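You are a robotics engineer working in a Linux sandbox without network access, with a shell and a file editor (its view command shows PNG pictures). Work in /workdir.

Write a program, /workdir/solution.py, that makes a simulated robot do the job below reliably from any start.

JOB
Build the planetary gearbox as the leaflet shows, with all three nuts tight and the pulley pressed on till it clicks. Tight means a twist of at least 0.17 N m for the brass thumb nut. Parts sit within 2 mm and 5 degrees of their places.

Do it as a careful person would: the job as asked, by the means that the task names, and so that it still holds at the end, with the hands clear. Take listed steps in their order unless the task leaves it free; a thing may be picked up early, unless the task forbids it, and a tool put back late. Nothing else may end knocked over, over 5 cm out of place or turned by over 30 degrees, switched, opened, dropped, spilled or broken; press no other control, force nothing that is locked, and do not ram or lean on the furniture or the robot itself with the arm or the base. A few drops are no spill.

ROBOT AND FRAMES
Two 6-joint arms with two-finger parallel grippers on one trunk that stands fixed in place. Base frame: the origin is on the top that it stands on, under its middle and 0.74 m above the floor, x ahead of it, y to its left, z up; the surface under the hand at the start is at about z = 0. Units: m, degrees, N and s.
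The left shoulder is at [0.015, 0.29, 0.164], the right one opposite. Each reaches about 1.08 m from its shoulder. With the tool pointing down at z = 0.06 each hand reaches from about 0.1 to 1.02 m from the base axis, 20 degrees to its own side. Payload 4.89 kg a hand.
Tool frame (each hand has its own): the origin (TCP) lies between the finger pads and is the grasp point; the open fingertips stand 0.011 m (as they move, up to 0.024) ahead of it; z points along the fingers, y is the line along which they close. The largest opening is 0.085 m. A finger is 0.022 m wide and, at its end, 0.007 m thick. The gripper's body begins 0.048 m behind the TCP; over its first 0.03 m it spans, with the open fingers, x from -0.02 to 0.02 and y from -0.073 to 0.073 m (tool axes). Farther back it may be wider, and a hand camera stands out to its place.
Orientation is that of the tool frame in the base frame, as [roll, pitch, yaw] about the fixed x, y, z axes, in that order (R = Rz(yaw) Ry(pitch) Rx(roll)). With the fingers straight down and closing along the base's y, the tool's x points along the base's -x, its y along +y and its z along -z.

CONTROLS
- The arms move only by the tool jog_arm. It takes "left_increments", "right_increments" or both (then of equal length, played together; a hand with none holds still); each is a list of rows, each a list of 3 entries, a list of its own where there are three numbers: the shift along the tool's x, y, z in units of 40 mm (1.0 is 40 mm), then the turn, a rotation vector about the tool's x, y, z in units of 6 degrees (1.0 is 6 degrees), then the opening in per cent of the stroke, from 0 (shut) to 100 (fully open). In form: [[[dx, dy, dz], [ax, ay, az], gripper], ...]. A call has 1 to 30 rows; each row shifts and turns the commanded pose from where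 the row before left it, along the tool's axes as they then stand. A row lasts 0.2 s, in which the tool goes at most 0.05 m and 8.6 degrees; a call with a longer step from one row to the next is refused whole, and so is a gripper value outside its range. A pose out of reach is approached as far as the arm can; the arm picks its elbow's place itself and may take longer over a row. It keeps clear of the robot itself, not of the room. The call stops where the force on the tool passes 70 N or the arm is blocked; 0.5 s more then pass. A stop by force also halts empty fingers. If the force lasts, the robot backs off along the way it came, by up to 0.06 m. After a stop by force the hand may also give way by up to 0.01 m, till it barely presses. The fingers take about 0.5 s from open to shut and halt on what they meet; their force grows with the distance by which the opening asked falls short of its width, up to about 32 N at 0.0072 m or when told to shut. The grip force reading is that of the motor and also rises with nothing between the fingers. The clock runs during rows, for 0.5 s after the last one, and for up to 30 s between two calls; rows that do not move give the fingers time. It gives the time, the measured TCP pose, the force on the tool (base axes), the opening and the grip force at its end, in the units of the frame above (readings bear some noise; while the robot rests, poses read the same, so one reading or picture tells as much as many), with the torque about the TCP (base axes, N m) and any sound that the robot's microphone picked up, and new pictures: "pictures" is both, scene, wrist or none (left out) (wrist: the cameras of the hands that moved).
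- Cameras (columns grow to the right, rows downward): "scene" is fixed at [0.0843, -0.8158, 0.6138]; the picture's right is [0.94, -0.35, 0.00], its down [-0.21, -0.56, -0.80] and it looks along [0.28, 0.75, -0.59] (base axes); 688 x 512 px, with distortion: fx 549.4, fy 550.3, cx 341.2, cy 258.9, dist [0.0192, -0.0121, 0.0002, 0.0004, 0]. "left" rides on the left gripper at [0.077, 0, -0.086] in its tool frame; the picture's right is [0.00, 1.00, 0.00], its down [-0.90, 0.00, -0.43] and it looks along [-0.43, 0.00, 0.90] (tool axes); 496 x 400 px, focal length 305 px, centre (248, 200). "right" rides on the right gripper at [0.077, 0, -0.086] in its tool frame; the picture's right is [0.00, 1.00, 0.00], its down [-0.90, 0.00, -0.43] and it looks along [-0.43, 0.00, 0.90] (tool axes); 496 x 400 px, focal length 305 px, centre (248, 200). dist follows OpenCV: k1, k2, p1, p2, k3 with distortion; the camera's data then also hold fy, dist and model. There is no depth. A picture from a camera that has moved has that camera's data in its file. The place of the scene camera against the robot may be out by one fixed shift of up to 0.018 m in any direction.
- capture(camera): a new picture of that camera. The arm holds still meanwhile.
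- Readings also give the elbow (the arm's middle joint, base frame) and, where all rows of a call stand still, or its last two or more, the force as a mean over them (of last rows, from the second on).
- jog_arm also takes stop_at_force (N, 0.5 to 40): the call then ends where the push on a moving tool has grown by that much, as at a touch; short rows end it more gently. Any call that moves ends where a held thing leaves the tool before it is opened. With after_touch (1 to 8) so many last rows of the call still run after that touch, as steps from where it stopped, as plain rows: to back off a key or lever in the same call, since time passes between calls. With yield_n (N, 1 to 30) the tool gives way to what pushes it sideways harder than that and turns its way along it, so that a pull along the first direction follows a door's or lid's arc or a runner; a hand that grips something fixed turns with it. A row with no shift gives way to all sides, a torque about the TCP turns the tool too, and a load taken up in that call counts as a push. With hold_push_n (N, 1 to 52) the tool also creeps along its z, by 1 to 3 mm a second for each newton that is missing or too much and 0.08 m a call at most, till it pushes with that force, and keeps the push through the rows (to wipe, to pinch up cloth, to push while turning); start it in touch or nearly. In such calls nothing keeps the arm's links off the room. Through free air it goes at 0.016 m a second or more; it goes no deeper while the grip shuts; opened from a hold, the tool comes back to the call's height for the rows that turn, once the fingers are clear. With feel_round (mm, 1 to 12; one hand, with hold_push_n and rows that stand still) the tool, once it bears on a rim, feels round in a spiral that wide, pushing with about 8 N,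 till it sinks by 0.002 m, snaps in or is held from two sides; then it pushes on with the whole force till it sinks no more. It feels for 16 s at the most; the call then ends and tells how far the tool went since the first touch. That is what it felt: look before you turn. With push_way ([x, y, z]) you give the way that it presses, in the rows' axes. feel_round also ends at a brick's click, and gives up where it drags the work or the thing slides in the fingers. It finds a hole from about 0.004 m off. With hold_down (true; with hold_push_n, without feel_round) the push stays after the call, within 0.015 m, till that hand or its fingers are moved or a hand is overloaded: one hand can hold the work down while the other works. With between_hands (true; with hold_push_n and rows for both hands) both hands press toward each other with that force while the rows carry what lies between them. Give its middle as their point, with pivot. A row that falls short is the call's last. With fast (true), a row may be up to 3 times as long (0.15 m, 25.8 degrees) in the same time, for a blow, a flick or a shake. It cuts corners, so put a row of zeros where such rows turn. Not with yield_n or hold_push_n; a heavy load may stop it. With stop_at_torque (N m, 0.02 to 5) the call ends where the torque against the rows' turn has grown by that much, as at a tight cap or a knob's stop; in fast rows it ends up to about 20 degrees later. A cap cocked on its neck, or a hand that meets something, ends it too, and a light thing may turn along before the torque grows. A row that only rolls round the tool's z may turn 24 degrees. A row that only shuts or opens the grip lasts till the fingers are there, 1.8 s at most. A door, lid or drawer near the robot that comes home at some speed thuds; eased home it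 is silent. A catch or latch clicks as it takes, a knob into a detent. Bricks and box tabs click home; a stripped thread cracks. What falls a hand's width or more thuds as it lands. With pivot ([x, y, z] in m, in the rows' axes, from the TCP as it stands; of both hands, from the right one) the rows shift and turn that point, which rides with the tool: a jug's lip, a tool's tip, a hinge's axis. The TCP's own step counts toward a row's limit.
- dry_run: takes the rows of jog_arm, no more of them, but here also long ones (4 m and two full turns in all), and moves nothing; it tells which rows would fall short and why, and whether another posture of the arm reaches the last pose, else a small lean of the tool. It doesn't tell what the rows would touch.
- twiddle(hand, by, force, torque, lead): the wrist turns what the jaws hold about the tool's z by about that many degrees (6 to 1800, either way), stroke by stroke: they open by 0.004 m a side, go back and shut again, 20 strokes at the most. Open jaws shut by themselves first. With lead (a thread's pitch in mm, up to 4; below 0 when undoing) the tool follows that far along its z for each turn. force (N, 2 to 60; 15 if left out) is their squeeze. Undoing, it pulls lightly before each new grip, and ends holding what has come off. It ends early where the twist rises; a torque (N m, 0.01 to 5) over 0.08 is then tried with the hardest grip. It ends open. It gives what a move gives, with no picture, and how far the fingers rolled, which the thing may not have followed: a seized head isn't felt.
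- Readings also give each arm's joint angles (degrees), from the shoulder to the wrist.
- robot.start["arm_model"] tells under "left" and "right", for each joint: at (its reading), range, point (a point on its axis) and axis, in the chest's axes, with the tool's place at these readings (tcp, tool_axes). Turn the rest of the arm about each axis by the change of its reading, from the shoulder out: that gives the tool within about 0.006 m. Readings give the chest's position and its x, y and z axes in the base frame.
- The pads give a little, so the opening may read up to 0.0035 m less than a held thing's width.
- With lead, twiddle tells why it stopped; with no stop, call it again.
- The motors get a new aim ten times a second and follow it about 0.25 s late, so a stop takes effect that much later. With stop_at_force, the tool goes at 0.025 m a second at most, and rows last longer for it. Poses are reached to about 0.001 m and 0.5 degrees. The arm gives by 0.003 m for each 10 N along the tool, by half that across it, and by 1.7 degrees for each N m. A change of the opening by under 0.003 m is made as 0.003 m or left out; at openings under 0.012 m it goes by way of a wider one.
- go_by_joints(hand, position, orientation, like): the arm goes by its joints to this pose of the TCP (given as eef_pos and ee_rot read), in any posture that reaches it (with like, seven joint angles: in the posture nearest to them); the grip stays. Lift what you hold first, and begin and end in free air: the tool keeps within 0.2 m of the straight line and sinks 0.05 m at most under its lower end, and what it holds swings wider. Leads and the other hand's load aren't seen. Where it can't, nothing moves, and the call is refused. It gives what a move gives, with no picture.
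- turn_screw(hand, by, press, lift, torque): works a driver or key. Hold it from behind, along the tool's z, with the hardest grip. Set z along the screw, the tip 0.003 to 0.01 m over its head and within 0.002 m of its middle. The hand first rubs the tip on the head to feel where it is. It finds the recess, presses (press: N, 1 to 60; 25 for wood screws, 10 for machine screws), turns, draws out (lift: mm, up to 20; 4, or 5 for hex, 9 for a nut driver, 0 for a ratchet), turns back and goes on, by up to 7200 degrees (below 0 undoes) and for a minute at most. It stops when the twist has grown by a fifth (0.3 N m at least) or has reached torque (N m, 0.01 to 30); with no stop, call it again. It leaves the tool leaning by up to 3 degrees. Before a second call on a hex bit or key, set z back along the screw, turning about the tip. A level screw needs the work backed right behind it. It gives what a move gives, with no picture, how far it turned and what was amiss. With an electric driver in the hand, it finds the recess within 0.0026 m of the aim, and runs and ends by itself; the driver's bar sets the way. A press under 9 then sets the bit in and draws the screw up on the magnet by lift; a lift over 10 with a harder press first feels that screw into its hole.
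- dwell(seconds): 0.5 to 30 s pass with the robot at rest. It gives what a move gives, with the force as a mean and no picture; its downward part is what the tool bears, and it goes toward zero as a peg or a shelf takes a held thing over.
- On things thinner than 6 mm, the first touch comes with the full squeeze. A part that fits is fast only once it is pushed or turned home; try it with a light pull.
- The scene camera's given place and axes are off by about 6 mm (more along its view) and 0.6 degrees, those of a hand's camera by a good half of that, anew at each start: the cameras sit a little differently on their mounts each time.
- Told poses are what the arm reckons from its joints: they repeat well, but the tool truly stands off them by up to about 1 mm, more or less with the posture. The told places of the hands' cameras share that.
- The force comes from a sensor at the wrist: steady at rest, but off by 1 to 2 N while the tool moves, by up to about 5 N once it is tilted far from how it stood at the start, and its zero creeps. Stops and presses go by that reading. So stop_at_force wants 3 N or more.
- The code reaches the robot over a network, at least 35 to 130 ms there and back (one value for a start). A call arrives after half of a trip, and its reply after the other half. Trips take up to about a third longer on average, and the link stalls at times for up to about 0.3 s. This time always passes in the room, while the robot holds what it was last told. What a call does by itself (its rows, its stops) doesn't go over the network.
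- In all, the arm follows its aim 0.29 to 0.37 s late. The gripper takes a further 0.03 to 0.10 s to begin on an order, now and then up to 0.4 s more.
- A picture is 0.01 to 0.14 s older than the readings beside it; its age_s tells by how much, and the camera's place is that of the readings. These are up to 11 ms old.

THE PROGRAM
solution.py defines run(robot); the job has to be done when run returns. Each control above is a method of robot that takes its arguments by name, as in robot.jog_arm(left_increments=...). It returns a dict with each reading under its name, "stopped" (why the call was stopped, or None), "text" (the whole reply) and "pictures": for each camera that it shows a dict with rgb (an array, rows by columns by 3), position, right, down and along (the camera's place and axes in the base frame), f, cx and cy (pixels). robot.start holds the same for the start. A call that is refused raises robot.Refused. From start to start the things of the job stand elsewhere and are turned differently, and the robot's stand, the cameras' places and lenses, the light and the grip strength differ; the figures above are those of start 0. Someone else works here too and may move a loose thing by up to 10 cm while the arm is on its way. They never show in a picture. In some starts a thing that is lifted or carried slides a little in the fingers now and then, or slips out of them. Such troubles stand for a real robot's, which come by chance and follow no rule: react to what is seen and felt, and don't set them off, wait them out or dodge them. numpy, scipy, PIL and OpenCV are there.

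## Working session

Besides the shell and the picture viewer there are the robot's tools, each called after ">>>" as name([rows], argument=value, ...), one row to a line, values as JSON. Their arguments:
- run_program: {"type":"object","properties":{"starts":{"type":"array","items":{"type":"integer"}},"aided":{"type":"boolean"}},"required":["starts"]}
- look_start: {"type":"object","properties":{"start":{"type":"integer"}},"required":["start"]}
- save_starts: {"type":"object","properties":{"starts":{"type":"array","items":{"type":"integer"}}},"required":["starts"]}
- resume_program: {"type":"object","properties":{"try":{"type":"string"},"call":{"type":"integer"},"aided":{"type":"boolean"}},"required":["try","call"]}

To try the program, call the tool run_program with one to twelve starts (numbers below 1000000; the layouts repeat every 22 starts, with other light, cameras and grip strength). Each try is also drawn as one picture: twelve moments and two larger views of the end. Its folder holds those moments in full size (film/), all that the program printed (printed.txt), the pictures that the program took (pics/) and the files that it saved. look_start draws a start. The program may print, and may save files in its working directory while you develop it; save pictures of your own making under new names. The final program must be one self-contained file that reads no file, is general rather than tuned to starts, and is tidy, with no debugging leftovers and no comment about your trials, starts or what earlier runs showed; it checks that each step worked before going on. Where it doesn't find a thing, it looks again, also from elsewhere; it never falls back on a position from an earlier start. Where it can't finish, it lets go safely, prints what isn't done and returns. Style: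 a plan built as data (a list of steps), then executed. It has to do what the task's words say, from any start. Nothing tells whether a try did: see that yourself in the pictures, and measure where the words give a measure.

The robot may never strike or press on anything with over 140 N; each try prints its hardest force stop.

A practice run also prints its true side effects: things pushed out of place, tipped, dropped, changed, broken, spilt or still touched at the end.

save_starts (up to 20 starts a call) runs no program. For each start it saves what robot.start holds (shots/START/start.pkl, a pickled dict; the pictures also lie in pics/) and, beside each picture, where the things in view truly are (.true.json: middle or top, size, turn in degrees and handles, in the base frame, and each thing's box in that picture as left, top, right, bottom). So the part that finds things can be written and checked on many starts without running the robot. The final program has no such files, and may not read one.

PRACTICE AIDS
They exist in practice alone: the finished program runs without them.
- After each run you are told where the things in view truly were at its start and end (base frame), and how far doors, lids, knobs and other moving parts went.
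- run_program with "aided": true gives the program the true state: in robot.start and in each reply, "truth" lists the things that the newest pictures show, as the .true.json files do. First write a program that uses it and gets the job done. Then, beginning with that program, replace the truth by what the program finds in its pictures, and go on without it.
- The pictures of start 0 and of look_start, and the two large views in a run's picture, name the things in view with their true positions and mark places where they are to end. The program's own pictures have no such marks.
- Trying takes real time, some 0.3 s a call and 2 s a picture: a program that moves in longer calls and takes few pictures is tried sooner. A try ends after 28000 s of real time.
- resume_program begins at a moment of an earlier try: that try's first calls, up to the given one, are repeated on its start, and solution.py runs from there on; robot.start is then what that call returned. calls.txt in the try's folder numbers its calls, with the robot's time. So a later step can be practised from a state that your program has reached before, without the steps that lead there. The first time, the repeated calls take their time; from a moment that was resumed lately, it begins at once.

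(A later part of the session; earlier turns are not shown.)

```bash
cd /workdir; cat src/p1_shapes.py
```

```text
import itertools
from contextlib import contextmanager
from dataclasses import dataclass, replace
from functools import cache, cached_property

import cv2
import numpy as np
from scipy.spatial import cKDTree
from scipy.spatial.transform import Rotation

# ---------------------------------------------------------------- frames (mm and degrees)

X, Y, Z = np.eye(3)
inv = np.linalg.inv
norm = np.linalg.norm


def frame(x=0.0, y=0.0, z=0.0, yaw=0.0, pitch=0.0, roll=0.0):
    pose = np.eye(4)
    pose[:3, :3] = Rotation.from_euler("xyz", [roll, pitch, yaw], degrees=True).as_matrix()
    pose[:3, 3] = x, y, z
    return pose


def nudged(pose, shift=(0, 0, 0), turn=(0, 0, 0)):
    """The pose shifted, and turned about its own origin, along the outer axes."""
    out = pose.copy()
    out[:3, :3] = Rotation.from_rotvec(np.radians(turn)).as_matrix() @ pose[:3, :3]
    out[:3, 3] += shift
    return out


def turn_of(matrix):
    return Rotation.from_matrix(matrix[:3, :3]).as_rotvec(degrees=True)


def apply(pose, points):
    return np.asarray(points, float) @ pose[:3, :3].T + pose[:3, 3]


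def wrap(angle, period=360.0):
    return (angle + period / 2) % period - period / 2


def unit(angle):
    return np.stack([np.cos(np.radians(angle)), np.sin(np.radians(angle))], -1)


def heading(vector):
    return np.degrees(np.arctan2(vector[1], vector[0]))


def yaw_of(pose):
    return heading(pose[:2, 0])


def lean_of(pose):
    return np.degrees(np.arccos(np.clip(pose[2, 2], -1, 1)))


# ---------------------------------------------------------------- shapes of the parts

def disc(radius, centre=(0, 0)):
    return np.asarray(centre) + radius * unit(np.arange(0, 360, 5.0))


def hull(*outlines):
    return cv2.convexHull(np.vstack(outlines).astype(np.float32))[:, 0].astype(float)


def box(x0, x1, y0, y1):
    return np.array([(x0, y0), (x1, y0), (x1, y1), (x0, y1)], float)


def toothed(count, *corners, start=0.0):
    """A gear's outline; corners are (radius, half width) of a tooth from root to tip."""
    flank = [(r, -np.degrees(w / r)) for r, w in corners]
    tooth = flank + [(r, -a) for r, a in reversed(flank)]
    return np.array([r * unit(start + 360 / count * k + a) for k in range(count) for r, a in tooth])


def along(outline, spacing):
    """Evenly spread points of a closed outline, with their tangents."""
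    steps = np.roll(outline, -1, 0) - outline
    lengths = norm(steps, axis=1)
    ends = np.cumsum(lengths)
    count = max(20, int(ends[-1] / spacing))
    run = (np.arange(count) + 0.5) * ends[-1] / count
    k = np.searchsorted(ends, run)
    tangents = steps[k] / lengths[k, None]
    return outline[k] + tangents * (run - ends[k] + lengths[k])[:, None], tangents


def lifted(points, z):
    return np.column_stack([points, np.full(len(points), z)])


@dataclass
class Prism:
    """An outline drawn out from low to high: added ('body'), taken away ('hole') or painted on ('mark')."""
    role: str
    outline: np.ndarray
    low: float
    high: float
    face: str = "steel"
    side: str = None
    bevel: float = 0.0


class Shape:
    """A solid made of prisms. period is the turn about z after which it looks the same (0: round);
    falls are the rolls at which it can lie when it has fallen over."""

    def __init__(self, prisms, period=0, spacing=1.5, falls=()):
        self.prisms, self.period, self.falls = prisms, period, falls
        self.radius = max(norm(p.outline, axis=1).max() for p in prisms)
        self.height = max(p.high for p in prisms)
        self.levels = np.unique([z for p in prisms for z in (p.low, p.high)])
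        self.grid = max(0.2, self.radius / 320)
        self.half = int(self.radius / self.grid) + 3
        self.slabs = np.zeros((len(self.levels) + 1, 2 * self.half, 2 * self.half), np.uint8)
        for p in prisms:
            corners = np.round((p.outline / self.grid + self.half) * 16).astype(np.int32)
            for k in np.flatnonzero((self.levels > p.low) & (self.levels <= p.high)):
                cv2.fillPoly(self.slabs[k], [corners], int(p.role == "body"), shift=4)
        self.creases = self._creases(spacing)
        self.skin = self._skin(2 * spacing)

    def holds(self, points):
        cells = np.clip(np.round(points[..., :2] / self.grid).astype(int) + self.half, 0, 2 * self.half - 1)
        return self.slabs[np.searchsorted(self.levels, points[..., 2]), cells[..., 1], cells[..., 0]] > 0

    def _creases(self, spacing):
        found = []
        for p in self.prisms:
            points, tangents = along(p.outline, spacing)
            tangents = lifted(tangents, 0)
            outward = np.cross(tangents, Z)
            for z in {p.low, p.high}:
                rim = lifted(points, z)
                filled = sum(self.holds(rim + 2 * self.grid * a * outward + 0.2 * b * Z).astype(int)
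                             for a in (-1, 1) for b in (-1, 1))
                keep = (filled % 2 == 1) | (p.role == "mark")
                found.append(np.c_[rim, tangents, rim - p.bevel * outward][keep])
        return np.vstack(found)

    def _skin(self, spacing):
        """Points spread over the surface."""
        marks = np.arange(-self.radius, self.radius, 1.5 * spacing)
        plane = np.array(list(itertools.product(marks, marks)))
        faces = [lifted(plane[self.holds(lifted(plane, z - 0.1)) != self.holds(lifted(plane, z + 0.1))], z)
                 for z in self.levels]
        walls = [lifted(along(p.outline, spacing)[0], z) for p in self.prisms if p.role != "mark"
                 for z in np.linspace(p.low, p.high, int((p.high - p.low) / spacing / 2) + 2)]
        return np.vstack(faces + walls)

    def resting(self, roll, yaw=0.0):
        """The pose in which it lies on the table at this roll, with its middle over the origin."""
        pose = frame(yaw=yaw, roll=roll)
        return nudged(pose, [*-self.height / 2 * pose[:2, 2], -apply(pose, self.skin)[:, 2].min()])

    def edges(self, eye):
        """Rows of (point, tangent, point as it shows): creases, and round bodies' flanks as seen from eye."""
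        found = [self.creases]
        for p in self.prisms:
            centre = p.outline.mean(0)
            radii = norm(p.outline - centre, axis=1)
            away = norm(eye[:2] - centre)
            if p.role == "body" and np.ptp(radii) < 1e-6 and len(radii) > 4 and away > 1.5 * radii[0]:
                levels = np.arange(p.low + 1.5, p.high - 1, 1.5)
                for sign in (-1, 1):
                    angle = heading(eye[:2] - centre) + sign * np.degrees(np.arccos(radii[0] / away))
                    line = np.c_[np.tile(centre + (radii[0] + 0.3) * unit(angle), (len(levels), 1)), levels]
                    found.append(np.c_[line, np.tile(Z, (len(levels), 1)), line - np.r_[0.3 * unit(angle), 0]])
        return np.vstack(found)


STUD_CIRCLE, PIN_CIRCLE = 54.0, 27.0
STUD_ANGLES, PIN_ANGLES = (90, 210, 330), (30, 150, 270)
STUDS = [STUD_CIRCLE * unit(a) for a in STUD_ANGLES]
PIN_HOLES = [PIN_CIRCLE * unit(a) for a in PIN_ANGLES]
FLANGE = hull(disc(51), *[disc(8.5, c) for c in STUDS])
RING_TEETH, PLANET_TEETH, SUN_TEETH = 42, 15, 12


def bearing(outer, inner, height, seal, paint):
    return Shape([Prism("body", disc(outer), 0, height, "steel", "mirror"),
                  *[Prism("mark", disc(r), z, z, face) for z in (0, height)
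                    for r, face in zip(seal, (paint, "steel"))],
                  Prism("hole", disc(inner), 0, height, "mirror")], falls=(90,))


SHAPES = {
    "housing": Shape([Prism("body", FLANGE, 0, 29.3, "dark", "mirror"),
                      Prism("hole", disc(42.2), 13.6, 29.3, "dark"),
                      Prism("hole", disc(21.4), 7.5, 13.6, "dark"),
                      Prism("hole", disc(15), 0, 7.5, "mirror"),
                      *[Prism("body", disc(2.8, c), 29.3, 69, "steel", "mirror", 0.4) for c in STUDS]], 120, 3),
    "large bearing": bearing(21, 10, 12, (18, 13), "dark"),
    "carrier": Shape([Prism("body", disc(10), 0, 20, "steel", "mirror"),
                      Prism("body", hull(*[disc(9.4, c) for c in PIN_HOLES]), 20, 29, "steel", "mirror"),
                      *[Prism("hole", disc(4.2, c), 23, 29, "mirror") for c in PIN_HOLES],
                      Prism("body", disc(5), 29, 42, "steel", bevel=0.2)], 120, falls=(-57, -143)),
    "pin": Shape([Prism("body", disc(4), 0, 30, "steel", "mirror", 0.3)], falls=(90,)),
    "ring gear": Shape([Prism("body", FLANGE, 0, 14, "steel", "mirror"),
                        Prism("hole", toothed(RING_TEETH, (40.8, 2.6), (42.6, 1.8), (44.1, 1.0), start=90),
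                              0, 14, "open"),
                        *[Prism("hole", disc(3.1, c), 0, 14, "mirror") for c in STUDS]], 120, 2.5),
    "planet gear": Shape([Prism("body", toothed(PLANET_TEETH, (12.7, 1.5), (16.3, 0.6)), 0, 12, "brass"),
                          Prism("body", disc(9), 12, 22, "brass"),
                          Prism("hole", disc(4.1), 0, 22, "brass")], 24, 1.2, (90, 180)),
    "sun gear": Shape([Prism("body", toothed(SUN_TEETH, (10, 1.6), (13.4, 0.5)), 0, 12, "dark", "mirror"),
                       Prism("body", disc(6), 12, 46, "steel", "mirror"),
                       Prism("body", disc(5), 46, 59, "steel", "mirror", 0.2)], 30, 1.2, (100,)),
    "cover": Shape([Prism("body", FLANGE, 0, 18, "blue"),
                    *[Prism("hole", disc(3.25, c), 0, 18, "blue") for c in STUDS],
                    Prism("body", disc(21), 18, 28, "blue"),
                    Prism("hole", disc(16.2), 22, 28, "blue"),
                    Prism("hole", disc(8), 0, 22, "mirror")], 120, 2.5),
    "thumb nut": Shape([Prism("body", disc(6.5), 0, 5, "brass"),
                        Prism("body", disc(10.9), 5, 14, "brass", bevel=0.4),
                        Prism("hole", disc(3.05), 0, 14, "brass")], falls=(48, 90, 180)),
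    "small bearing": bearing(16, 6, 10, (13.5, 8.7), "red"),
    "pulley": Shape([Prism("body", disc(17), 0, 1, "mirror"),
                     Prism("body", disc(15.2), 1, 15, "steel", "mirror"),
                     Prism("body", disc(17), 15, 16),
                     Prism("hole", disc(5.05), 0, 16, "mirror")], falls=(90,)),
    "shaft rest": Shape([Prism("body", box(-85, 85, -22, 22), 0, 22)], 180, 3),
    "leaflet": Shape([Prism("body", box(0, 328, -210, 210), -1, 0)], 360, 5),
    "stand": Shape([Prism("body", disc(50), 0, 25), Prism("body", disc(41), 25, 78),
                    Prism("body", box(-125, 79, -31, 31), 78, 103), Prism("body", disc(20, (-8, 0)), 103, 190),
                    Prism("body", disc(35, (-35, 0)), 190, 380)], 360, 3),
}
LEAFLET_SLOPE = 54.0


@dataclass(eq=False)
class Thing:
    """A thing at its pose; detail is in pixels to the millimetre of the picture in which it was found."""
    kind: str
    pose: np.ndarray
    score: float = 0.0
    detail: float = 0.0

    @property
    def shape(self):
        return SHAPES[self.kind]

    @property
    def middle(self):
        return apply(self.pose, [0, 0, self.shape.height / 2])

    @property
    def skin(self):
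        return apply(self.pose, self.shape.skin)

    def at(self, pose):
        return replace(self, pose=pose)


def finger_reach(gap):
    """How far the fingertips stand ahead of the TCP at this opening."""
    return np.sqrt(56.6 ** 2 - (gap / 2 - 5.4) ** 2) - 31.9


def finger_blocks(gap):
    """Boxes (x0, x1, y0, y1, z0, z1) in the tool frame that enclose pad, finger and linkage on either side."""
    tip, face = finger_reach(gap), gap / 2
    half = [(11, face, face + 6.5, tip - 38, tip),
            (8, face + 6.5, face + 13, tip - 40, tip - 6),
            (15, face - 1, face + 22, tip - 55, tip - 37),
            (19, min(face, 6), face + 31, tip - 75, tip - 46),
            (19, 6, 58 + face * 0.36, -92, tip - 46 - max(0, 24 - face))]
    return [(-x, x, *sorted((s * y0, s * y1)), z0, z1) for s in (-1, 1) for x, y0, y1, z0, z1 in half]
```

```bash
cd /workdir; cat src/p2_vision.py
```

```text
# ---------------------------------------------------------------- measuring in pictures

RAY = np.r_[0.7, 1.1, 1.6, np.arange(2.2, 30, 1.0), np.arange(30, 110, 2.0)]
ON_TABLE = (8, 8, 0, 0, 0, 8)

# How much a pixel speaks for a surface if it looks like: mat, light, dark, brass, blue, red.
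SURFACES = {"open": (0, 0, 0, 0, 0, 0),
            "steel": (-1, 1, 0.1, -1, -1, -0.3),
            "mirror": (-0.05, 0.45, 0.5, -0.2, -0.2, -0.2),
            "dark": (-0.7, 0.25, 1, -1, -1, -1),
            "brass": (-1, 0, 0.3, 1, -1, 0),
            "blue": (-1, -0.7, 0.3, -1, 1, -1),
            "red": (-1, -0.2, -0.3, -0.3, -1, 1.5)}
LABELS = {name: k + 1 for k, name in enumerate(SURFACES)}


def ramp(values, low, high):
    return np.clip((values - low) / (high - low), 0, 1)


def grown(mask, pixels):
    return cv2.distanceTransform((mask == 0).astype(np.uint8), cv2.DIST_L2, 5) <= pixels + 0.5


class View:
    """A hand camera's picture, with the pose of the tool and the camera's mount on it."""

    def __init__(self, picture, tool, mount, gap):
        self.picture, self.rgb, self.tool, self.mount, self.gap = picture, picture["rgb"], tool, mount, gap
        self.focal, self.centre = picture["f"], np.array([picture["cx"], picture["cy"]]) - 0.5
        self.tones = cv2.GaussianBlur(np.sqrt(self.rgb.astype(np.float32) * 255), (0, 0), 0.6)
        dx, dy = (cv2.Sobel(self.tones, -1, *d) / 8 for d in ((1, 0), (0, 1)))
        self.tensor = np.dstack([(dx * dx).sum(2), (dx * dy).sum(2), (dy * dy).sum(2)])
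        self.grain = np.sqrt(np.median(self.tensor[..., 0] + self.tensor[..., 2]))
        fingers = np.zeros(self.rgb.shape[:2], np.uint8)
        for x0, x1, y0, y1, z0, z1 in finger_blocks(gap):
            corners = list(itertools.product((x0, x1), (y0, y1), (max(z0, -70), z1)))
            cv2.fillConvexPoly(fingers, hull(self.project(corners, inv(mount))).astype(np.int32), 1)
        self.clear = np.pad(~grown(fingers, 3)[4:-4, 4:-4], 4)

    @property
    def camera(self):
        return self.tool @ self.mount

    def project(self, points, seen=None):
        """Pixels of points; seen takes them to the camera's frame (from the base frame if left out)."""
        local = apply(inv(self.camera) if seen is None else seen, points)
        return self.centre + self.focal * local[..., :2] / np.maximum(local[..., 2:], 1.0)

    def ground(self, pixels, z=0.0):
        """Where the rays through pixels meet the level z."""
        camera = self.camera
        rays = lifted((np.atleast_2d(pixels) - self.centre) / self.focal, 1) @ camera[:3, :3].T
        return camera[:3, 3] + rays * (z - camera[2, 3]) / np.minimum(rays[:, 2:], -0.02)

    def detail(self, point):
        """Pixels to the millimetre at that point."""
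        return self.focal / max(apply(inv(self.camera), point)[2], 100.0)

    def sample(self, image, pixels):
        cells = np.clip(np.round(pixels).astype(int), 0, np.array(self.clear.shape[::-1]) - 1)
        return image[cells[..., 1], cells[..., 0]]

    def share_shown(self, thing):
        return self.sample(self.clear, self.project(thing.skin)).mean()

    @cached_property
    def looks(self):
        """For each pixel, how far it looks like mat, light, dark, brass, blue and red."""
        logs = np.log(cv2.GaussianBlur(self.rgb.astype(np.float32), (0, 0), 0.7) + 8)
        colour = np.dstack([logs[..., 0] - logs[..., 1], logs[..., 2] - logs[..., 1], logs.mean(2)])
        greenness = -(colour[..., 0] + colour[..., 1]) - abs(colour[..., 0] - colour[..., 1]) / 2
        mat = (self.clear & (greenness > np.percentile(greenness[self.clear], 85) - 0.1)).astype(np.float32)
        for width in (15, 6):
            small = cv2.resize(np.dstack([colour * mat[..., None], mat]), None, fx=0.25, fy=0.25,
                               interpolation=cv2.INTER_AREA)
            around = cv2.GaussianBlur(small, (0, 0), width) + 0.02 * small.mean((0, 1))
            red, blue, light = np.moveaxis(colour - cv2.resize(around[..., :3] / around[..., 3:], mat.shape[::-1]), 2, 0)
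            grey, warm = 4.3 * red + 3.2 * blue, 0.6 * red - 0.8 * blue
            shares = [ramp(np.minimum(warm - 0.08, -0.03 - blue), 0, 0.12), ramp(-warm, 0.12, 0.25), ramp(red, 0.28, 0.42)]
            shares[2] = shares[2] * (1 - shares[0])
            plain = np.clip(1 - sum(shares), 0, 1)
            other = plain * np.maximum(ramp(grey, 0.2, 0.6), ramp(-light, 0.8, 1.2))
            dark = ramp(-light, 0.15, 0.55)
            mat = ((plain - other > 0.9) & self.clear).astype(np.float32)
        return np.dstack([plain - other, other * (1 - dark), other * dark, *shares]).astype(np.float32)

    @cached_property
    def gains(self):
        """For each kind of surface, how much each pixel speaks for it."""
        return np.moveaxis(self.looks @ np.float32(list(SURFACES.values())).T, 2, 0) * self.clear

    def paint(self, thing, corner=(0, 0), size=None, scale=1.0):
        """The thing's surfaces as labels, in a window of the picture."""
        canvas = np.zeros(self.clear.shape if size is None else size[::-1], np.uint8)
        seen = inv(self.camera) @ thing.pose
        from_above = inv(seen)[2, 3] > thing.shape.height / 2
        prisms = thing.shape.prisms
        if not from_above:
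            prisms = [p for p in prisms[::-1] if p.role == "body"] + [p for p in prisms if p.role != "body" and p.low == 0]
        for p in prisms:
            far, near = (((self.project(lifted(p.outline, z), seen) - corner + 0.5) * scale - 0.5) * 16
                         for z in ((p.low, p.high) if from_above else (p.high, p.low)))
            if p.role == "body":
                cv2.fillConvexPoly(canvas, hull(far, near).astype(np.int32), LABELS[p.side or p.face], shift=4)
            if p.high > 0 or not from_above:
                cv2.fillPoly(canvas, [near.astype(np.int32)], LABELS[p.face], shift=4)
        return canvas

    def edges(self, thing, others=()):
        """The thing's edge points that are in sight, with their pixels and the normals there."""
        seen = inv(self.camera) @ thing.pose
        eye = inv(seen)[:3, 3]
        rows = thing.shape.edges(eye)
        rows = rows[self.sample(self.clear, self.project(rows[:, 6:], seen))]
        for solid in [thing, *others]:
            toward = eye - rows[:, :3]
            rays = rows[:, None, :3] + RAY[:, None] * (toward / norm(toward, axis=1)[:, None])[:, None]
            rows = rows[~solid.shape.holds(apply(inv(solid.pose) @ thing.pose, rays)).any(1)]
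        pixels = self.project(rows[:, 6:], seen)
        run = self.project(rows[:, 6:] + 0.1 * rows[:, 3:6], seen) - pixels
        normals = run[:, ::-1] * [1, -1] / np.maximum(norm(run, axis=1), 1e-9)[:, None]
        return apply(thing.pose, rows[:, 6:]), pixels, normals

    def support(self, pixels, normals):
        """How well each pixel lies on an edge with that normal, from 0 to 1."""
        grid = pixels.reshape(-1, len(normals), 2).astype(np.float32)
        xx, xy, yy = np.moveaxis(cv2.remap(self.tensor, grid, None, cv2.INTER_LINEAR), 2, 0)
        nx, ny = normals.T
        across = np.maximum(xx * nx * nx + 2 * xy * nx * ny + yy * ny * ny, 0)
        strength = np.maximum(np.sqrt(across) - np.sqrt(np.maximum(xx + yy - across, 0)), 0)
        return strength / (strength + 3 + 2 * self.grain)

    def nearest_edges(self, pixels, normals, reach):
        """The edge found along each normal within reach pixels, with a weight."""
        steps = np.arange(-reach - 1, reach + 1.01, 0.25)
        lines = pixels[:, None] + steps[:, None] * normals[:, None]
        tangents = normals[:, None, ::-1] * [1, -1]
        profile = sum(cv2.remap(self.tones, (lines + k * tangents).astype(np.float32), None, cv2.INTER_CUBIC)
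                      for k in (-1, 0, 1)) / 3
        slope, steps = norm(profile[:, 6:] - profile[:, :-6], axis=2) / 1.5, steps[4:-4]
        left, mid, right = slope[:, :-2], slope[:, 1:-1], slope[:, 2:]
        peaks = mid * ((mid >= left) & (mid > right))
        best = np.arange(len(pixels)), (np.sqrt(peaks) * np.exp(-(steps / reach) ** 2)).argmax(1)
        bend = np.minimum(left[best] - 2 * mid[best] + right[best], -1e-6)
        offset = steps[best[1]] + np.clip(0.125 * (left[best] - right[best]) / bend, -0.25, 0.25)
        return pixels + offset[:, None] * normals, peaks[best] ** 2 / (peaks[best] ** 2 + (4 + 3 * self.grain) ** 2)


def edge_score(thing, view, others=()):
    _, pixels, normals = view.edges(thing, others)
    return view.support(pixels, normals).mean() if len(pixels) >= 12 else 0.0


def spread(reaches, axes=(X, Y), step=0.5):
    """A grid of shifts along the axes."""
    marks = [np.arange(-reach, reach + step / 2, step) for reach in reaches]
    return np.array(list(itertools.product(*marks))) @ np.array(axes)


def search(thing, view, shifts, turns=(0,), others=()):
    """The thing at the best of the poses that these shifts and turns about its own axis give."""
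    best = 0.0, thing
    for turn in turns:
        turned = thing.at(thing.pose @ frame(yaw=turn))
        points, _, normals = view.edges(turned, others)
        if len(points) >= 12:
            scores = view.support(view.project(points + shifts[:, None]), normals).mean(1)
            if scores.max() > best[0]:
                best = scores.max(), thing.at(nudged(turned.pose, shifts[scores.argmax()]))
    return best[1]


def fit(group, views, freedom=ON_TABLE, others=(), reaches=(3, 2, 1.5, 1.5), mount_freedom=(0,) * 6):
    """Lays the edges of a rigid group of things on those in the views, and gives the group so moved. Freedom is
    the expected error, as three shifts and three turns. With mount_freedom the views' mount is corrected as well."""
    sigma = np.array([*freedom, *mount_freedom], float)
    free = np.flatnonzero(sigma)
    mount, pivot, change = views[0].mount, frame(*group[0].middle), np.zeros(12)

    def motion(x):
        return nudged(pivot, x[:3], x[3:6]) @ inv(pivot)

    def misfit(x, matches):
        seen_from, moved = mount @ nudged(np.eye(4), x[6:9], x[9:]), motion(x) @ inv(motion(change))
        return np.concatenate([((view.project(points, inv(view.tool @ seen_from) @ moved) - found) * normals).sum(1)
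                               for view, points, normals, found, _ in matches])

    for reach in reaches:
        placed, matches = [thing.at(motion(change) @ thing.pose) for thing in group], []
        for view, thing in itertools.product(views, placed):
            points, pixels, normals = view.edges(thing, [*others, *(t for t in placed if t is not thing)])
            if len(points) >= 12:
                matches.append((view, points, normals, *view.nearest_edges(pixels, normals, reach)))
        if not matches:
            break
        trust = np.concatenate([m[-1] for m in matches])
        base = misfit(change, matches)
        slopes = np.array([(misfit(change + 0.01 * np.eye(12)[k], matches) - base) / 0.01 for k in free]).T
        step = np.zeros(len(free))
        for _ in range(5):
            weighted = slopes.T * trust / (1 + ((base + slopes @ step) / (0.3 * reach)) ** 2)
            step = -np.linalg.solve(weighted @ slopes + np.diag(sigma[free] ** -2.0),
                                    weighted @ base + change[free] / sigma[free] ** 2)
        change[free] += step
        if any(mount_freedom):
            for view in views:
                view.mount = mount @ nudged(np.eye(4), change[6:9], change[9:])
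    return [thing.at(motion(change) @ thing.pose) for thing in group]


# ---------------------------------------------------------------- finding things in pictures

WORK_AREA = (-60, 650, -560, 560)


@cache
def attitudes(kind):
    """The poses, by roll, in which a thing of this kind may lie."""
    shape = SHAPES[kind]
    upright = np.arange(0, shape.period, 8) if shape.period > 100 else [0]
    return {roll: [shape.resting(roll, yaw) for yaw in (np.arange(0, 360, 15) if roll % 180 else upright)]
            for roll in (0, *shape.falls)}


def best_match(view, gains, centre, extent, kind, poses):
    """Slides the kind's picture in these poses over the pixels within extent of centre; gives the best gain and
    the thing that has it."""
    shape, centre = SHAPES[kind], np.round(centre).astype(int)
    size = np.hypot(shape.radius, shape.height / 2)
    radius = 1.3 * size * view.detail(view.ground(centre, shape.height / 2)[0])
    shrink = max(1, int(radius / 18))
    half = int(radius / shrink) + 2
    slack = (extent // shrink + half // 2 + 1).astype(int)
    corner = centre - (half + slack) * shrink
    window = np.float32([[1, 0, -corner[0]], [0, 1, -corner[1]]]), tuple((2 * (half + slack) * shrink).tolist())
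    maps, best = {}, (-np.inf, None)
    for pose in poses:
        level = apply(pose, [0, 0, shape.height / 2])[2]
        anchor = view.ground(centre, level)[0] * [1, 1, 0]
        labels = view.paint(Thing(kind, nudged(pose, anchor)), centre - half * shrink, (2 * half, 2 * half), 1 / shrink)
        total = np.zeros(2 * slack[::-1] + 1, np.float32)
        for label in np.unique(labels[labels > 0]):
            if label not in maps:
                maps[label] = cv2.resize(cv2.warpAffine(gains[label - 1], *window), None, fx=1 / shrink, fy=1 / shrink,
                                         interpolation=cv2.INTER_AREA)
            total += cv2.matchTemplate(maps[label], (labels == label).astype(np.float32), cv2.TM_CCORR)
        _, gain, _, peak = cv2.minMaxLoc(total)
        if gain * shrink ** 2 > best[0]:
            place = view.ground(centre + (peak - slack) * shrink, level)[0] * [1, 1, 0]
            best = gain * shrink ** 2, Thing(kind, nudged(pose, place), detail=view.detail(place))
    return best


def refined(thing, view, others=()):
    """The thing with its edges laid on the picture's, and with the score of that."""
    period = thing.shape.period
    turns = np.arange(-15, 15, 1.5 if period > 100 else 3) if period else (0,)
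    thing = search(thing, view, spread((3, 3), step=0.75 if period > 100 else 0.5), turns, others)
    thing, = fit([thing], [view], others=others, reaches=(5, 3, 2, 1.5, 1.5) if period > 100 else (2, 1.5, 1.5))
    return replace(thing, score=edge_score(thing, view, others))


def relocate(thing, view, reach, others=()):
    """An upright flanged part, found again within about that reach of where it was thought to be."""
    poses = [frame(z=thing.pose[2, 3], yaw=yaw_of(thing.pose) + turn) for turn in range(-56, 60, 8)]
    for distance in (reach, 0):
        extent = np.full(2, distance * view.detail(thing.middle))
        thing = best_match(view, view.gains, view.project(thing.middle), extent, thing.kind, poses)[1]
    return refined(thing, view, others)


def identify(view, gains, blob, kinds):
    """The thing that explains a blob best, or None."""
    pixels = np.argwhere(blob)[:, ::-1]
    centre, extent = (pixels.min(0) + pixels.max(0)) / 2, np.ptp(pixels, axis=0) / 2
    square = view.detail(view.ground(centre)[0]) ** 2
    evidence = dict(zip(SURFACES, np.maximum(gains[:, blob], 0).sum(1) / square))
    matches = []
    for kind in kinds:
        shape = SHAPES[kind]
        if 0.15 < max(evidence[p.face] for p in shape.prisms if p.role == "body") / shape.radius ** 2 \
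                and blob.sum() / square < 12 * shape.radius * max(shape.radius, shape.height):
            matches += [best_match(view, gains, centre, extent, kind, poses) for poses in attitudes(kind).values()]
    top = max([gain for gain, _ in matches], default=0)
    rated = []
    for gain, thing in sorted(matches, key=lambda m: -m[0])[:5]:
        if gain > max(0.7 * top, 3):
            thing = refined(thing, view)
            labels = view.paint(thing)
            gain = sum(gains[k - 1][labels == k].sum() for k in LABELS.values())
            rated.append((gain / top + thing.score + 0.08 * (lean_of(thing.pose) < 5), thing))
    return max(rated, key=lambda r: r[0])[1] if rated else None


def detect(view, kinds, known=()):
    """The things of these kinds that stand wholly in view, apart from the known ones."""
    free = view.clear.copy()
    for thing in known:
        free &= ~grown(view.paint(thing) > 0, 3 + 4 * view.detail(thing.pose[:3, 3]))
    x, y = view.ground(np.indices(free.shape)[::-1].reshape(2, -1).T).T[:2].reshape(2, *free.shape)
    gains = view.gains * free
    left = free & (view.looks[..., 0] < 0.6) & (WORK_AREA[0] < x) & (x < WORK_AREA[1]) & (WORK_AREA[2] < y) & (y < WORK_AREA[3])
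    found = []
    for _ in range(40):
        count, blobs, stats, _ = cv2.connectedComponentsWithStats(left.astype(np.uint8))
        if count < 2 or stats[1:, 4].max() < 8:
            break
        blob = blobs == 1 + stats[1:, 4].argmax()
        thing = identify(view, gains, blob, kinds)
        covered = grown(view.paint(thing) > LABELS["open"], 2 + 3 * thing.detail) if thing else blob
        if thing is None or thing.score < 0.3 or view.share_shown(thing) < 0.9 or not (covered & blob).any():
            covered |= blob
        else:
            found.append(thing)
        left &= ~covered
        gains *= ~covered
    return found


def is_gone(thing, view):
    """Whether the view shows bare mat where the thing should be."""
    solid = view.paint(thing) > 0
    near = grown(solid, 6 * view.detail(thing.middle))
    if not solid.any() or view.share_shown(thing) < 0.95:
        return False
    return (near & (view.looks[..., 0] < 0.7)).sum() < 0.1 * solid.sum()


def find_leaflet(views):
    """The leaflet, by the lower edge and the sides with which it stands out from the mat."""
    def rim(inset):
        return [(inset, y, 0) for y in np.linspace(-200, 200, 15)] + \
               [(x, side * (210 - inset), 0) for x in (15, 30, 50, 70, 90) for side in (-1, 1)]

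    points = np.array(rim(9) + rim(40) + rim(-9))
    wanted = np.repeat([-1, -1, 2], len(points) // 3)
    shifts = spread((160, 320), step=8) + [470, 0, 0]
    best = -np.inf, None
    for yaw in range(-20, 21, 4):
        pose = frame(yaw=yaw, pitch=-LEAFLET_SLOPE)
        places = apply(pose, points) + shifts[:, None]
        scores = sum(v.sample((v.looks[..., 0] - 0.5) * v.clear, v.project(places)) @ wanted for v in views)
        if scores.max() > best[0]:
            best = scores.max(), nudged(pose, shifts[scores.argmax()])
    return fit([Thing("leaflet", best[1])], views, reaches=(12, 9, 6, 4, 3))[0]



def find_mount(part, views):
    """The camera's place on the hand, from views of a large part from all sides; None if they do not agree."""
    sightings = [relocate(part, view, 20) for view in views]
    x, y, *slip = np.linalg.lstsq(np.vstack([np.c_[np.eye(2), -view.tool[:2, :2]] for view in views]),
                                  np.concatenate([thing.middle[:2] for thing in sightings]), rcond=None)[0]
    for view in views:
        view.mount = nudged(view.mount, [*slip, 0])
    part = part.at(frame(x, y, 0, yaw_of(max(sightings, key=lambda thing: thing.score).pose)))
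    for reaches in ((8, 6, 4, 3, 2), (3, 2, 1.5, 1.5)):
        part = max((part.at(part.pose @ frame(yaw=turn)) for turn in np.arange(-9, 10, 1.5)),
                   key=lambda thing: sum(edge_score(thing, view) for view in views))
        part, = fit([part], views, reaches=reaches, mount_freedom=(5, 5, 5, 1, 1, 1))
    LOG("calibration", part.kind, fmt(part.pose), fmt(views[0].mount), np.round([edge_score(part, v) for v in views], 2))  #D
    return views[0].mount if min(edge_score(part, view) for view in views) > 0.45 else None
```

```bash
cd /workdir; cat src/p3_arm.py src/p4_grips.py
```

```text
# ---------------------------------------------------------------- the arms

STROKE = 85.3
WRIST = 242.0
HAND_BLOCKS = [(-28, 28, -42, 42, -98, -48), (-38, 38, -38, 38, -200, -98), (-54, 102, -20, 20, -120, -80),
               (-58, 58, -58, 58, -300, -185)]


class Trouble(Exception):
    """Something went wrong that another look or another try may mend."""


class Missing(Exception):
    """The job cannot go on."""


def tool_down(x, y, z, yaw, pitch=0.0):
    return frame(x, y, z, yaw, pitch, 180)


def raised(pose, height):
    return nudged(pose, [0, 0, height])


def at_height(pose, z):
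    return raised(pose, z - pose[2, 3])


def between(start, end, share):
    whole = inv(start) @ end
    return start @ nudged(np.eye(4), share * whole[:3, 3], share * turn_of(whole))


class Arm:
    """One arm with its gripper and camera."""

    def __init__(self, robot, side, readings):
        self.robot, self.side, self.readings = robot, side, readings
        self.base = np.array(robot.start["arm_model"][side]["point"][0][:2]) * 1000
        self.sign = np.sign(self.base[1])
        self.opening = min(self.gap, STROKE)
        self.clicked = False
        self.mount = frame(77, 0, -86, pitch=-25.5) @ frame(yaw=90)

    def read(self, name):
        return np.array(self.readings[f"{self.side}_{name}"], float)

    @property
    def tool(self):
        roll, pitch, yaw = self.read("ee_rot")
        return frame(*self.read("eef_pos") * 1000, yaw, pitch, roll)

    @property
    def gap(self):
        return float(self.read("grip_width")) * 1000

    def plane(self, out):
        """The heading of the arm's plane when its wrist stands at out from the base."""
        return heading(out) + self.sign * np.degrees(np.arcsin(127 / max(norm(out), 130)))

    def polar(self, pose):
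        """The pose as (the wrist's distance and bearing from the base, height, wrist turn, lean out, lean across)."""
        out = apply(pose, [0, 0, -WRIST])[:2] - self.base
        local = frame(yaw=-self.plane(out))[:3, :3] @ pose[:3, :3] @ frame(roll=180)[:3, :3]
        lean_out, lean_across, turn = Rotation.from_matrix(local).as_euler("YXZ", degrees=True)
        bearing = wrap(heading(out) + 60 * self.sign) - 60 * self.sign
        return np.array([norm(out), bearing, pose[2, 3], wrap(turn - 180), lean_out, lean_across])

    def pose_at(self, radius, bearing, z, turn, lean_out, lean_across):
        out = radius * unit(bearing)
        pose = frame(yaw=self.plane(out), pitch=lean_out) @ frame(roll=lean_across) @ tool_down(0, 0, 0, turn + 180)
        pose[:3, 3] = *(self.base + out + WRIST * pose[:2, 2]), z
        return pose

    def sweep(self, start, end, step=44.0):
        """Poses from start to end round the arm's base, without winding the wrist past its stop."""
        a, b = self.polar(start), self.polar(end)
        probe = [self.pose_at(*q) for q in np.linspace(a, b, 11)]
        moves = [inv(p) @ q for p, q in zip(probe, probe[1:])]
        count = int(10 * max(max(norm(m[:3, 3]) / step, norm(turn_of(m)) / 8) for m in moves)) + 1
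        return [self.pose_at(*q) for q in np.linspace(a, b, count + 1)[1:]]

    def ease(self, places):
        """How far the places lie inside the part of the table where this arm can work straight down."""
        return np.minimum(322 - abs(norm(places[..., :2] - self.base, axis=-1) - 577), self.own_side(places))

    def own_side(self, places):
        """How far the places lie short of those at which the arm would come up against the stand."""
        return 0.75 * (np.clip(0.8 * (places[..., 0] - 50), 0, 190) + self.sign * places[..., 1])

    def suits(self, pose):
        """Whether this arm takes the pose with ease."""
        radius, _, _, turn, _, _ = self.polar(pose)
        return 255 < radius < 900 and abs(turn) < 150 and self.own_side(pose[:3, 3]) > 0

    def overlook(self, point, height=250.0):
        """A pose from which the camera has the point and its surroundings in view."""
        out = point[:2] - self.base
        out *= np.clip(norm(out), 270, 850) / norm(out)
        return tool_down(*self.base + out, height, self.plane(out) + 180)

    def clearance(self, tool, gap, points, load=None):
        """How far hand, wrist and load keep from the points and from the table, with the tool at this pose."""
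        across = np.r_[unit(self.plane(apply(tool, [0, 0, -WRIST])[:2] - self.base) + 90), 0] @ tool[:3, :3]
        knuckle = -WRIST * Z - 100 * np.cross(Z, across) / norm(across[:2])
        blocks = finger_blocks(gap) + HAND_BLOCKS
        blocks += [np.c_[c - 55, c + 55].ravel() for c in (knuckle, knuckle + 120 * self.sign * across)]
        if load is not None:
            blocks += [np.c_[load.skin.min(0), load.skin.max(0)].ravel()]
        low, high = np.array(blocks)[:, ::2], np.array(blocks)[:, 1::2]
        local = apply(inv(tool), points)
        local = local[((local > low.min(0) - 30) & (local < high.max(0) + 30)).all(1)][:, None]
        apart = norm(np.maximum(np.maximum(low - local, local - high), 0), axis=2).min(initial=30)
        return apart, tool[2, 3] + np.minimum(low * tool[2, :3], high * tool[2, :3]).sum(1).min()

    def rows(self, poses, step, turn):
        """Rows for jog_arm that lead through the poses."""
        stations = [self.tool]
        for pose in poses:
            start = stations[-1]
            whole = inv(start) @ pose
            count = int(max(norm(whole[:3, 3]) / step, norm(turn_of(whole)) / turn)) + 1
            stations += [between(start, pose, (k + 1) / count) for k in range(count)]
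        moves = [inv(a) @ b for a, b in zip(stations, stations[1:])]
        return [[(m[:3, 3] / 40).tolist(), (turn_of(m) / 6).tolist(), self.opening / STROKE * 100] for m in moves]

    def call(self, control, **arguments):
        reply = getattr(self.robot, control)(**arguments)
        self.readings.update(reply)
        self.clicked |= "snap" in reply["text"] or "click" in reply["text"]
        return reply

    def jog(self, *poses, step=48.0, turn=8.4, rest=1, **options):
        """Moves through the poses and stands still for some rows; gives the robot's last reply."""
        rows = self.rows(poses, step, turn) + [[[0, 0, 0], [0, 0, 0], self.opening / STROKE * 100]] * rest
        while True:
            batch, rows = rows[:30], rows[30:]
            extras = {name: value for name, value in options.items() if name != "pictures" or not rows}
            reply = self.call("jog_arm", **{f"{self.side}_increments": batch}, **extras)
            if reply["stopped"] or not rows:
                return reply

    def move(self, *poses, **options):
        """Moves through free air; where the tool does not get to the end, it goes back the way it came."""
        way = [self.tool, *poses]
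        reply = self.jog(*poses, **options)
        if reply["stopped"]:
            raise Trouble(f"the {self.side} arm was stopped: {reply['stopped']}")
        left = [norm((self.tool - pose)[:3, 3]) + 1.5 * norm(turn_of(inv(self.tool) @ pose)) for pose in way]
        if left[-1] > 10:
            LOG("short", fmt(self.tool), fmt(way[-1]), self.read("joint angles"), said(self))  #D
            self.jog(*way[np.argmin(left)::-1], step=30)
            raise Trouble(f"the {self.side} arm fell short")
        return reply

    def settle(self, pose):
        """Takes up what the joints' play has left over of the way to the pose."""
        for _ in range(2):
            if norm((self.tool - pose)[:2, 3]) > 0.4:
                self.move(pose)

    def reaches(self, pose):
        """Whether the arm can get to the pose from where it stands."""
        way = self.sweep(self.tool, raised(pose, 100))[::-6][::-1] + [pose]
        try:
            reply = self.robot.dry_run(**{f"{self.side}_increments": self.rows(way, 400, 90)})
        except self.robot.Refused:
            return False
        return "every row is in reach" in reply["text"]

    def grip(self, opening):
        self.opening = float(np.clip(opening, 0, STROKE))
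        self.jog()

    def look(self, *poses, **options):
        """Moves through the poses, comes to rest and takes a picture."""
        reply = self.move(*poses, rest=4 if poses else 1, pictures="wrist", **options)
        return View(reply["pictures"][self.side], self.tool, self.mount, self.gap)


# ---------------------------------------------------------------- ways to hold a part

@dataclass(frozen=True)
class Neck:
    """Where the pads can hold a part: it has this width from low to high, across each of the closings."""
    width: float
    low: float
    high: float
    offset: float = 0.0
    closings: tuple = tuple(range(0, 180, 15))

    def point(self, closing, z):
        return np.r_[self.offset * unit(closing), z]


NECKS = {
    "large bearing": [Neck(42, 0, 12)],
    "carrier": [Neck(10, 29, 42), Neck(20, 0, 20)],
    "pin": [Neck(8, 0, 30)],
    "ring gear": [Neck(23.2, 0, 14, 50.9, STUD_ANGLES)],
    "planet gear": [Neck(18, 12, 22), Neck(32, 0, 12)],
    "sun gear": [Neck(12, 12, 46)],
    "cover": [Neck(42, 18, 28)],
    "thumb nut": [Neck(22, 5, 14)],
    "small bearing": [Neck(32, 0, 10)],
    "pulley": [Neck(34, 0, 16)],
}
WEIGHTS = {"ring gear": 3.0, "cover": 3.0}
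SAME_BOTH_ENDS = ("large bearing", "pin", "small bearing", "pulley")


@dataclass
class Hold:
    """A tool pose that holds a part. A relay only serves to set the part down again, in the pose 'landing'."""
    part: Thing
    tool: np.ndarray
    width: float
    cost: float
    landing: np.ndarray = None
    spare: float = 14.0
    arm: Arm = None


def ends_up(part):
    """The part, and the same part described the other way up if its two ends are alike."""
    flipped = part.at(part.pose @ frame(z=part.shape.height, roll=180))
    return [p for p in (part, flipped) if lean_of(p.pose) < 100] if part.kind in SAME_BOTH_ENDS else [part]


def on_table(shape, pose):
    """The pose moved so that the shape rests on the table with its middle over the origin."""
    turned = nudged(pose, -apply(pose, [0, 0, shape.height / 2]))
    return raised(turned, -apply(turned, shape.skin)[:, 2].min())


def fitting_holds(part, tip):
    """Holds along the part's axis, with the fingertips this far above its foot."""
    neck = NECKS[part.kind][0]
    for end, closing, side in itertools.product(ends_up(part), neck.closings, (-90, 90)):
        if lean_of(end.pose) < 62:
            grip = tool_down(*neck.point(closing, tip + finger_reach(neck.width)), closing + side)
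            yield Hold(end, end.pose @ grip, neck.width, 0.0)


def towing_holds(housing, way):
    """Holds on the stud that leads when the housing is drawn that way."""
    stud = max(apply(housing.pose, lifted(STUDS, 46)), key=lambda point: point @ way)
    for yaw, lean in itertools.product(range(0, 360, 30), range(-30, 31, 15)):
        yield Hold(housing, tool_down(*stud, yaw, lean) @ frame(z=8 - finger_reach(5.6)), 5.6, abs(lean) / 10)


def pad_place(part, neck, closing, axes, landing):
    """The tool pose with these axes that has most of the neck between the pads, and that length."""
    middle = neck.point(closing, (neck.low + neck.high) / 2)
    to_tool = axes.T @ part.pose[:3, :3]
    line = np.arange(neck.low, neck.high, 0.5)[:, None] * Z - middle[2] * Z
    line, skin = line @ to_tool.T, (part.shape.skin - middle) @ to_tool.T
    wider = skin[(abs(skin[:, 1]) > neck.width / 2 + 0.8) & (abs(skin[:, 1]) < neck.width / 2 + 13)]
    tips = spread((20, 24), (X, Z), 1.0)

    def within(points, margin):
        return (abs(points[:, 0] - tips[:, :1]) < 11 + margin) & (points[:, 2] < tips[:, 2:] + margin)

    corners = np.array(list(itertools.product((-12, 0, 12), np.array([-4, 4]) + np.array([-0.5, 0.5]) * neck.width, (1.5,))))
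    length = within(line, -0.5).sum(1) / 2 * ~within(wider, 1.2).any(1)
    length *= ~part.shape.holds(middle + (tips[:, None] + corners) @ to_tool).any(1)
    for pose in (part.pose, landing):
        up = pose[2, :3] @ to_tool.T
        length *= apply(pose, middle)[2] + tips @ up - 11 * abs(up[0]) > 1.0
    best = np.argmax(np.minimum(length, 14) - 0.05 * norm(tips, axis=1))
    tool = np.eye(4)
    tool[:3, :3], tool[:3, 3] = axes, apply(part.pose, middle) + axes @ (tips[best] - finger_reach(neck.width) * Z)
    return tool, length[best]


def relay_holds(part):
    """Holds, most of them slanted, by which the part can be set down elsewhere and more nearly upright."""
    for end, neck in itertools.product(ends_up(part), NECKS[part.kind]):
        tilt = lean_of(end.pose)
        level = heading(np.cross(Z, end.pose[:3, 2]) @ end.pose[:3, :3])
        lying = 20 < tilt < 160
        for closing, side in itertools.product([level] if lying else neck.closings, (-1, 1)):
            across = end.pose[:3, :3] @ np.r_[unit(closing), 0]
            hinge = across if tilt > 20 else end.pose[:3, :3] @ np.r_[unit(level), 0]
            for goal in {0, *map(abs, end.shape.falls)}:
                if not -10 < tilt - goal < 110:
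                    continue
                turn = Rotation.from_rotvec(np.radians(goal - tilt) * hinge).as_matrix()
                landing = on_table(end.shape, nudged(end.pose, turn=(goal - tilt) * hinge))
                for lean in range(-60, 61, 5) if lying else (-60, -45, -35, -25, 0, 25, 35, 45, 60):
                    axes = nudged(tool_down(0, 0, 0, heading(across) + 90 * side), turn=lean * across)[:3, :3]
                    lean_after = np.degrees(np.arccos(np.clip(-(turn @ axes)[2, 2], -1, 1)))
                    if lean_after < 61:
                        tool, length = pad_place(end, neck, closing, axes, landing)
                        if length >= 3:
                            cost = 20 + goal / 3 + (lean ** 2 + lean_after ** 2) / 600 - min(length, 8)
                            yield Hold(end, tool, neck.width, cost, landing)
```

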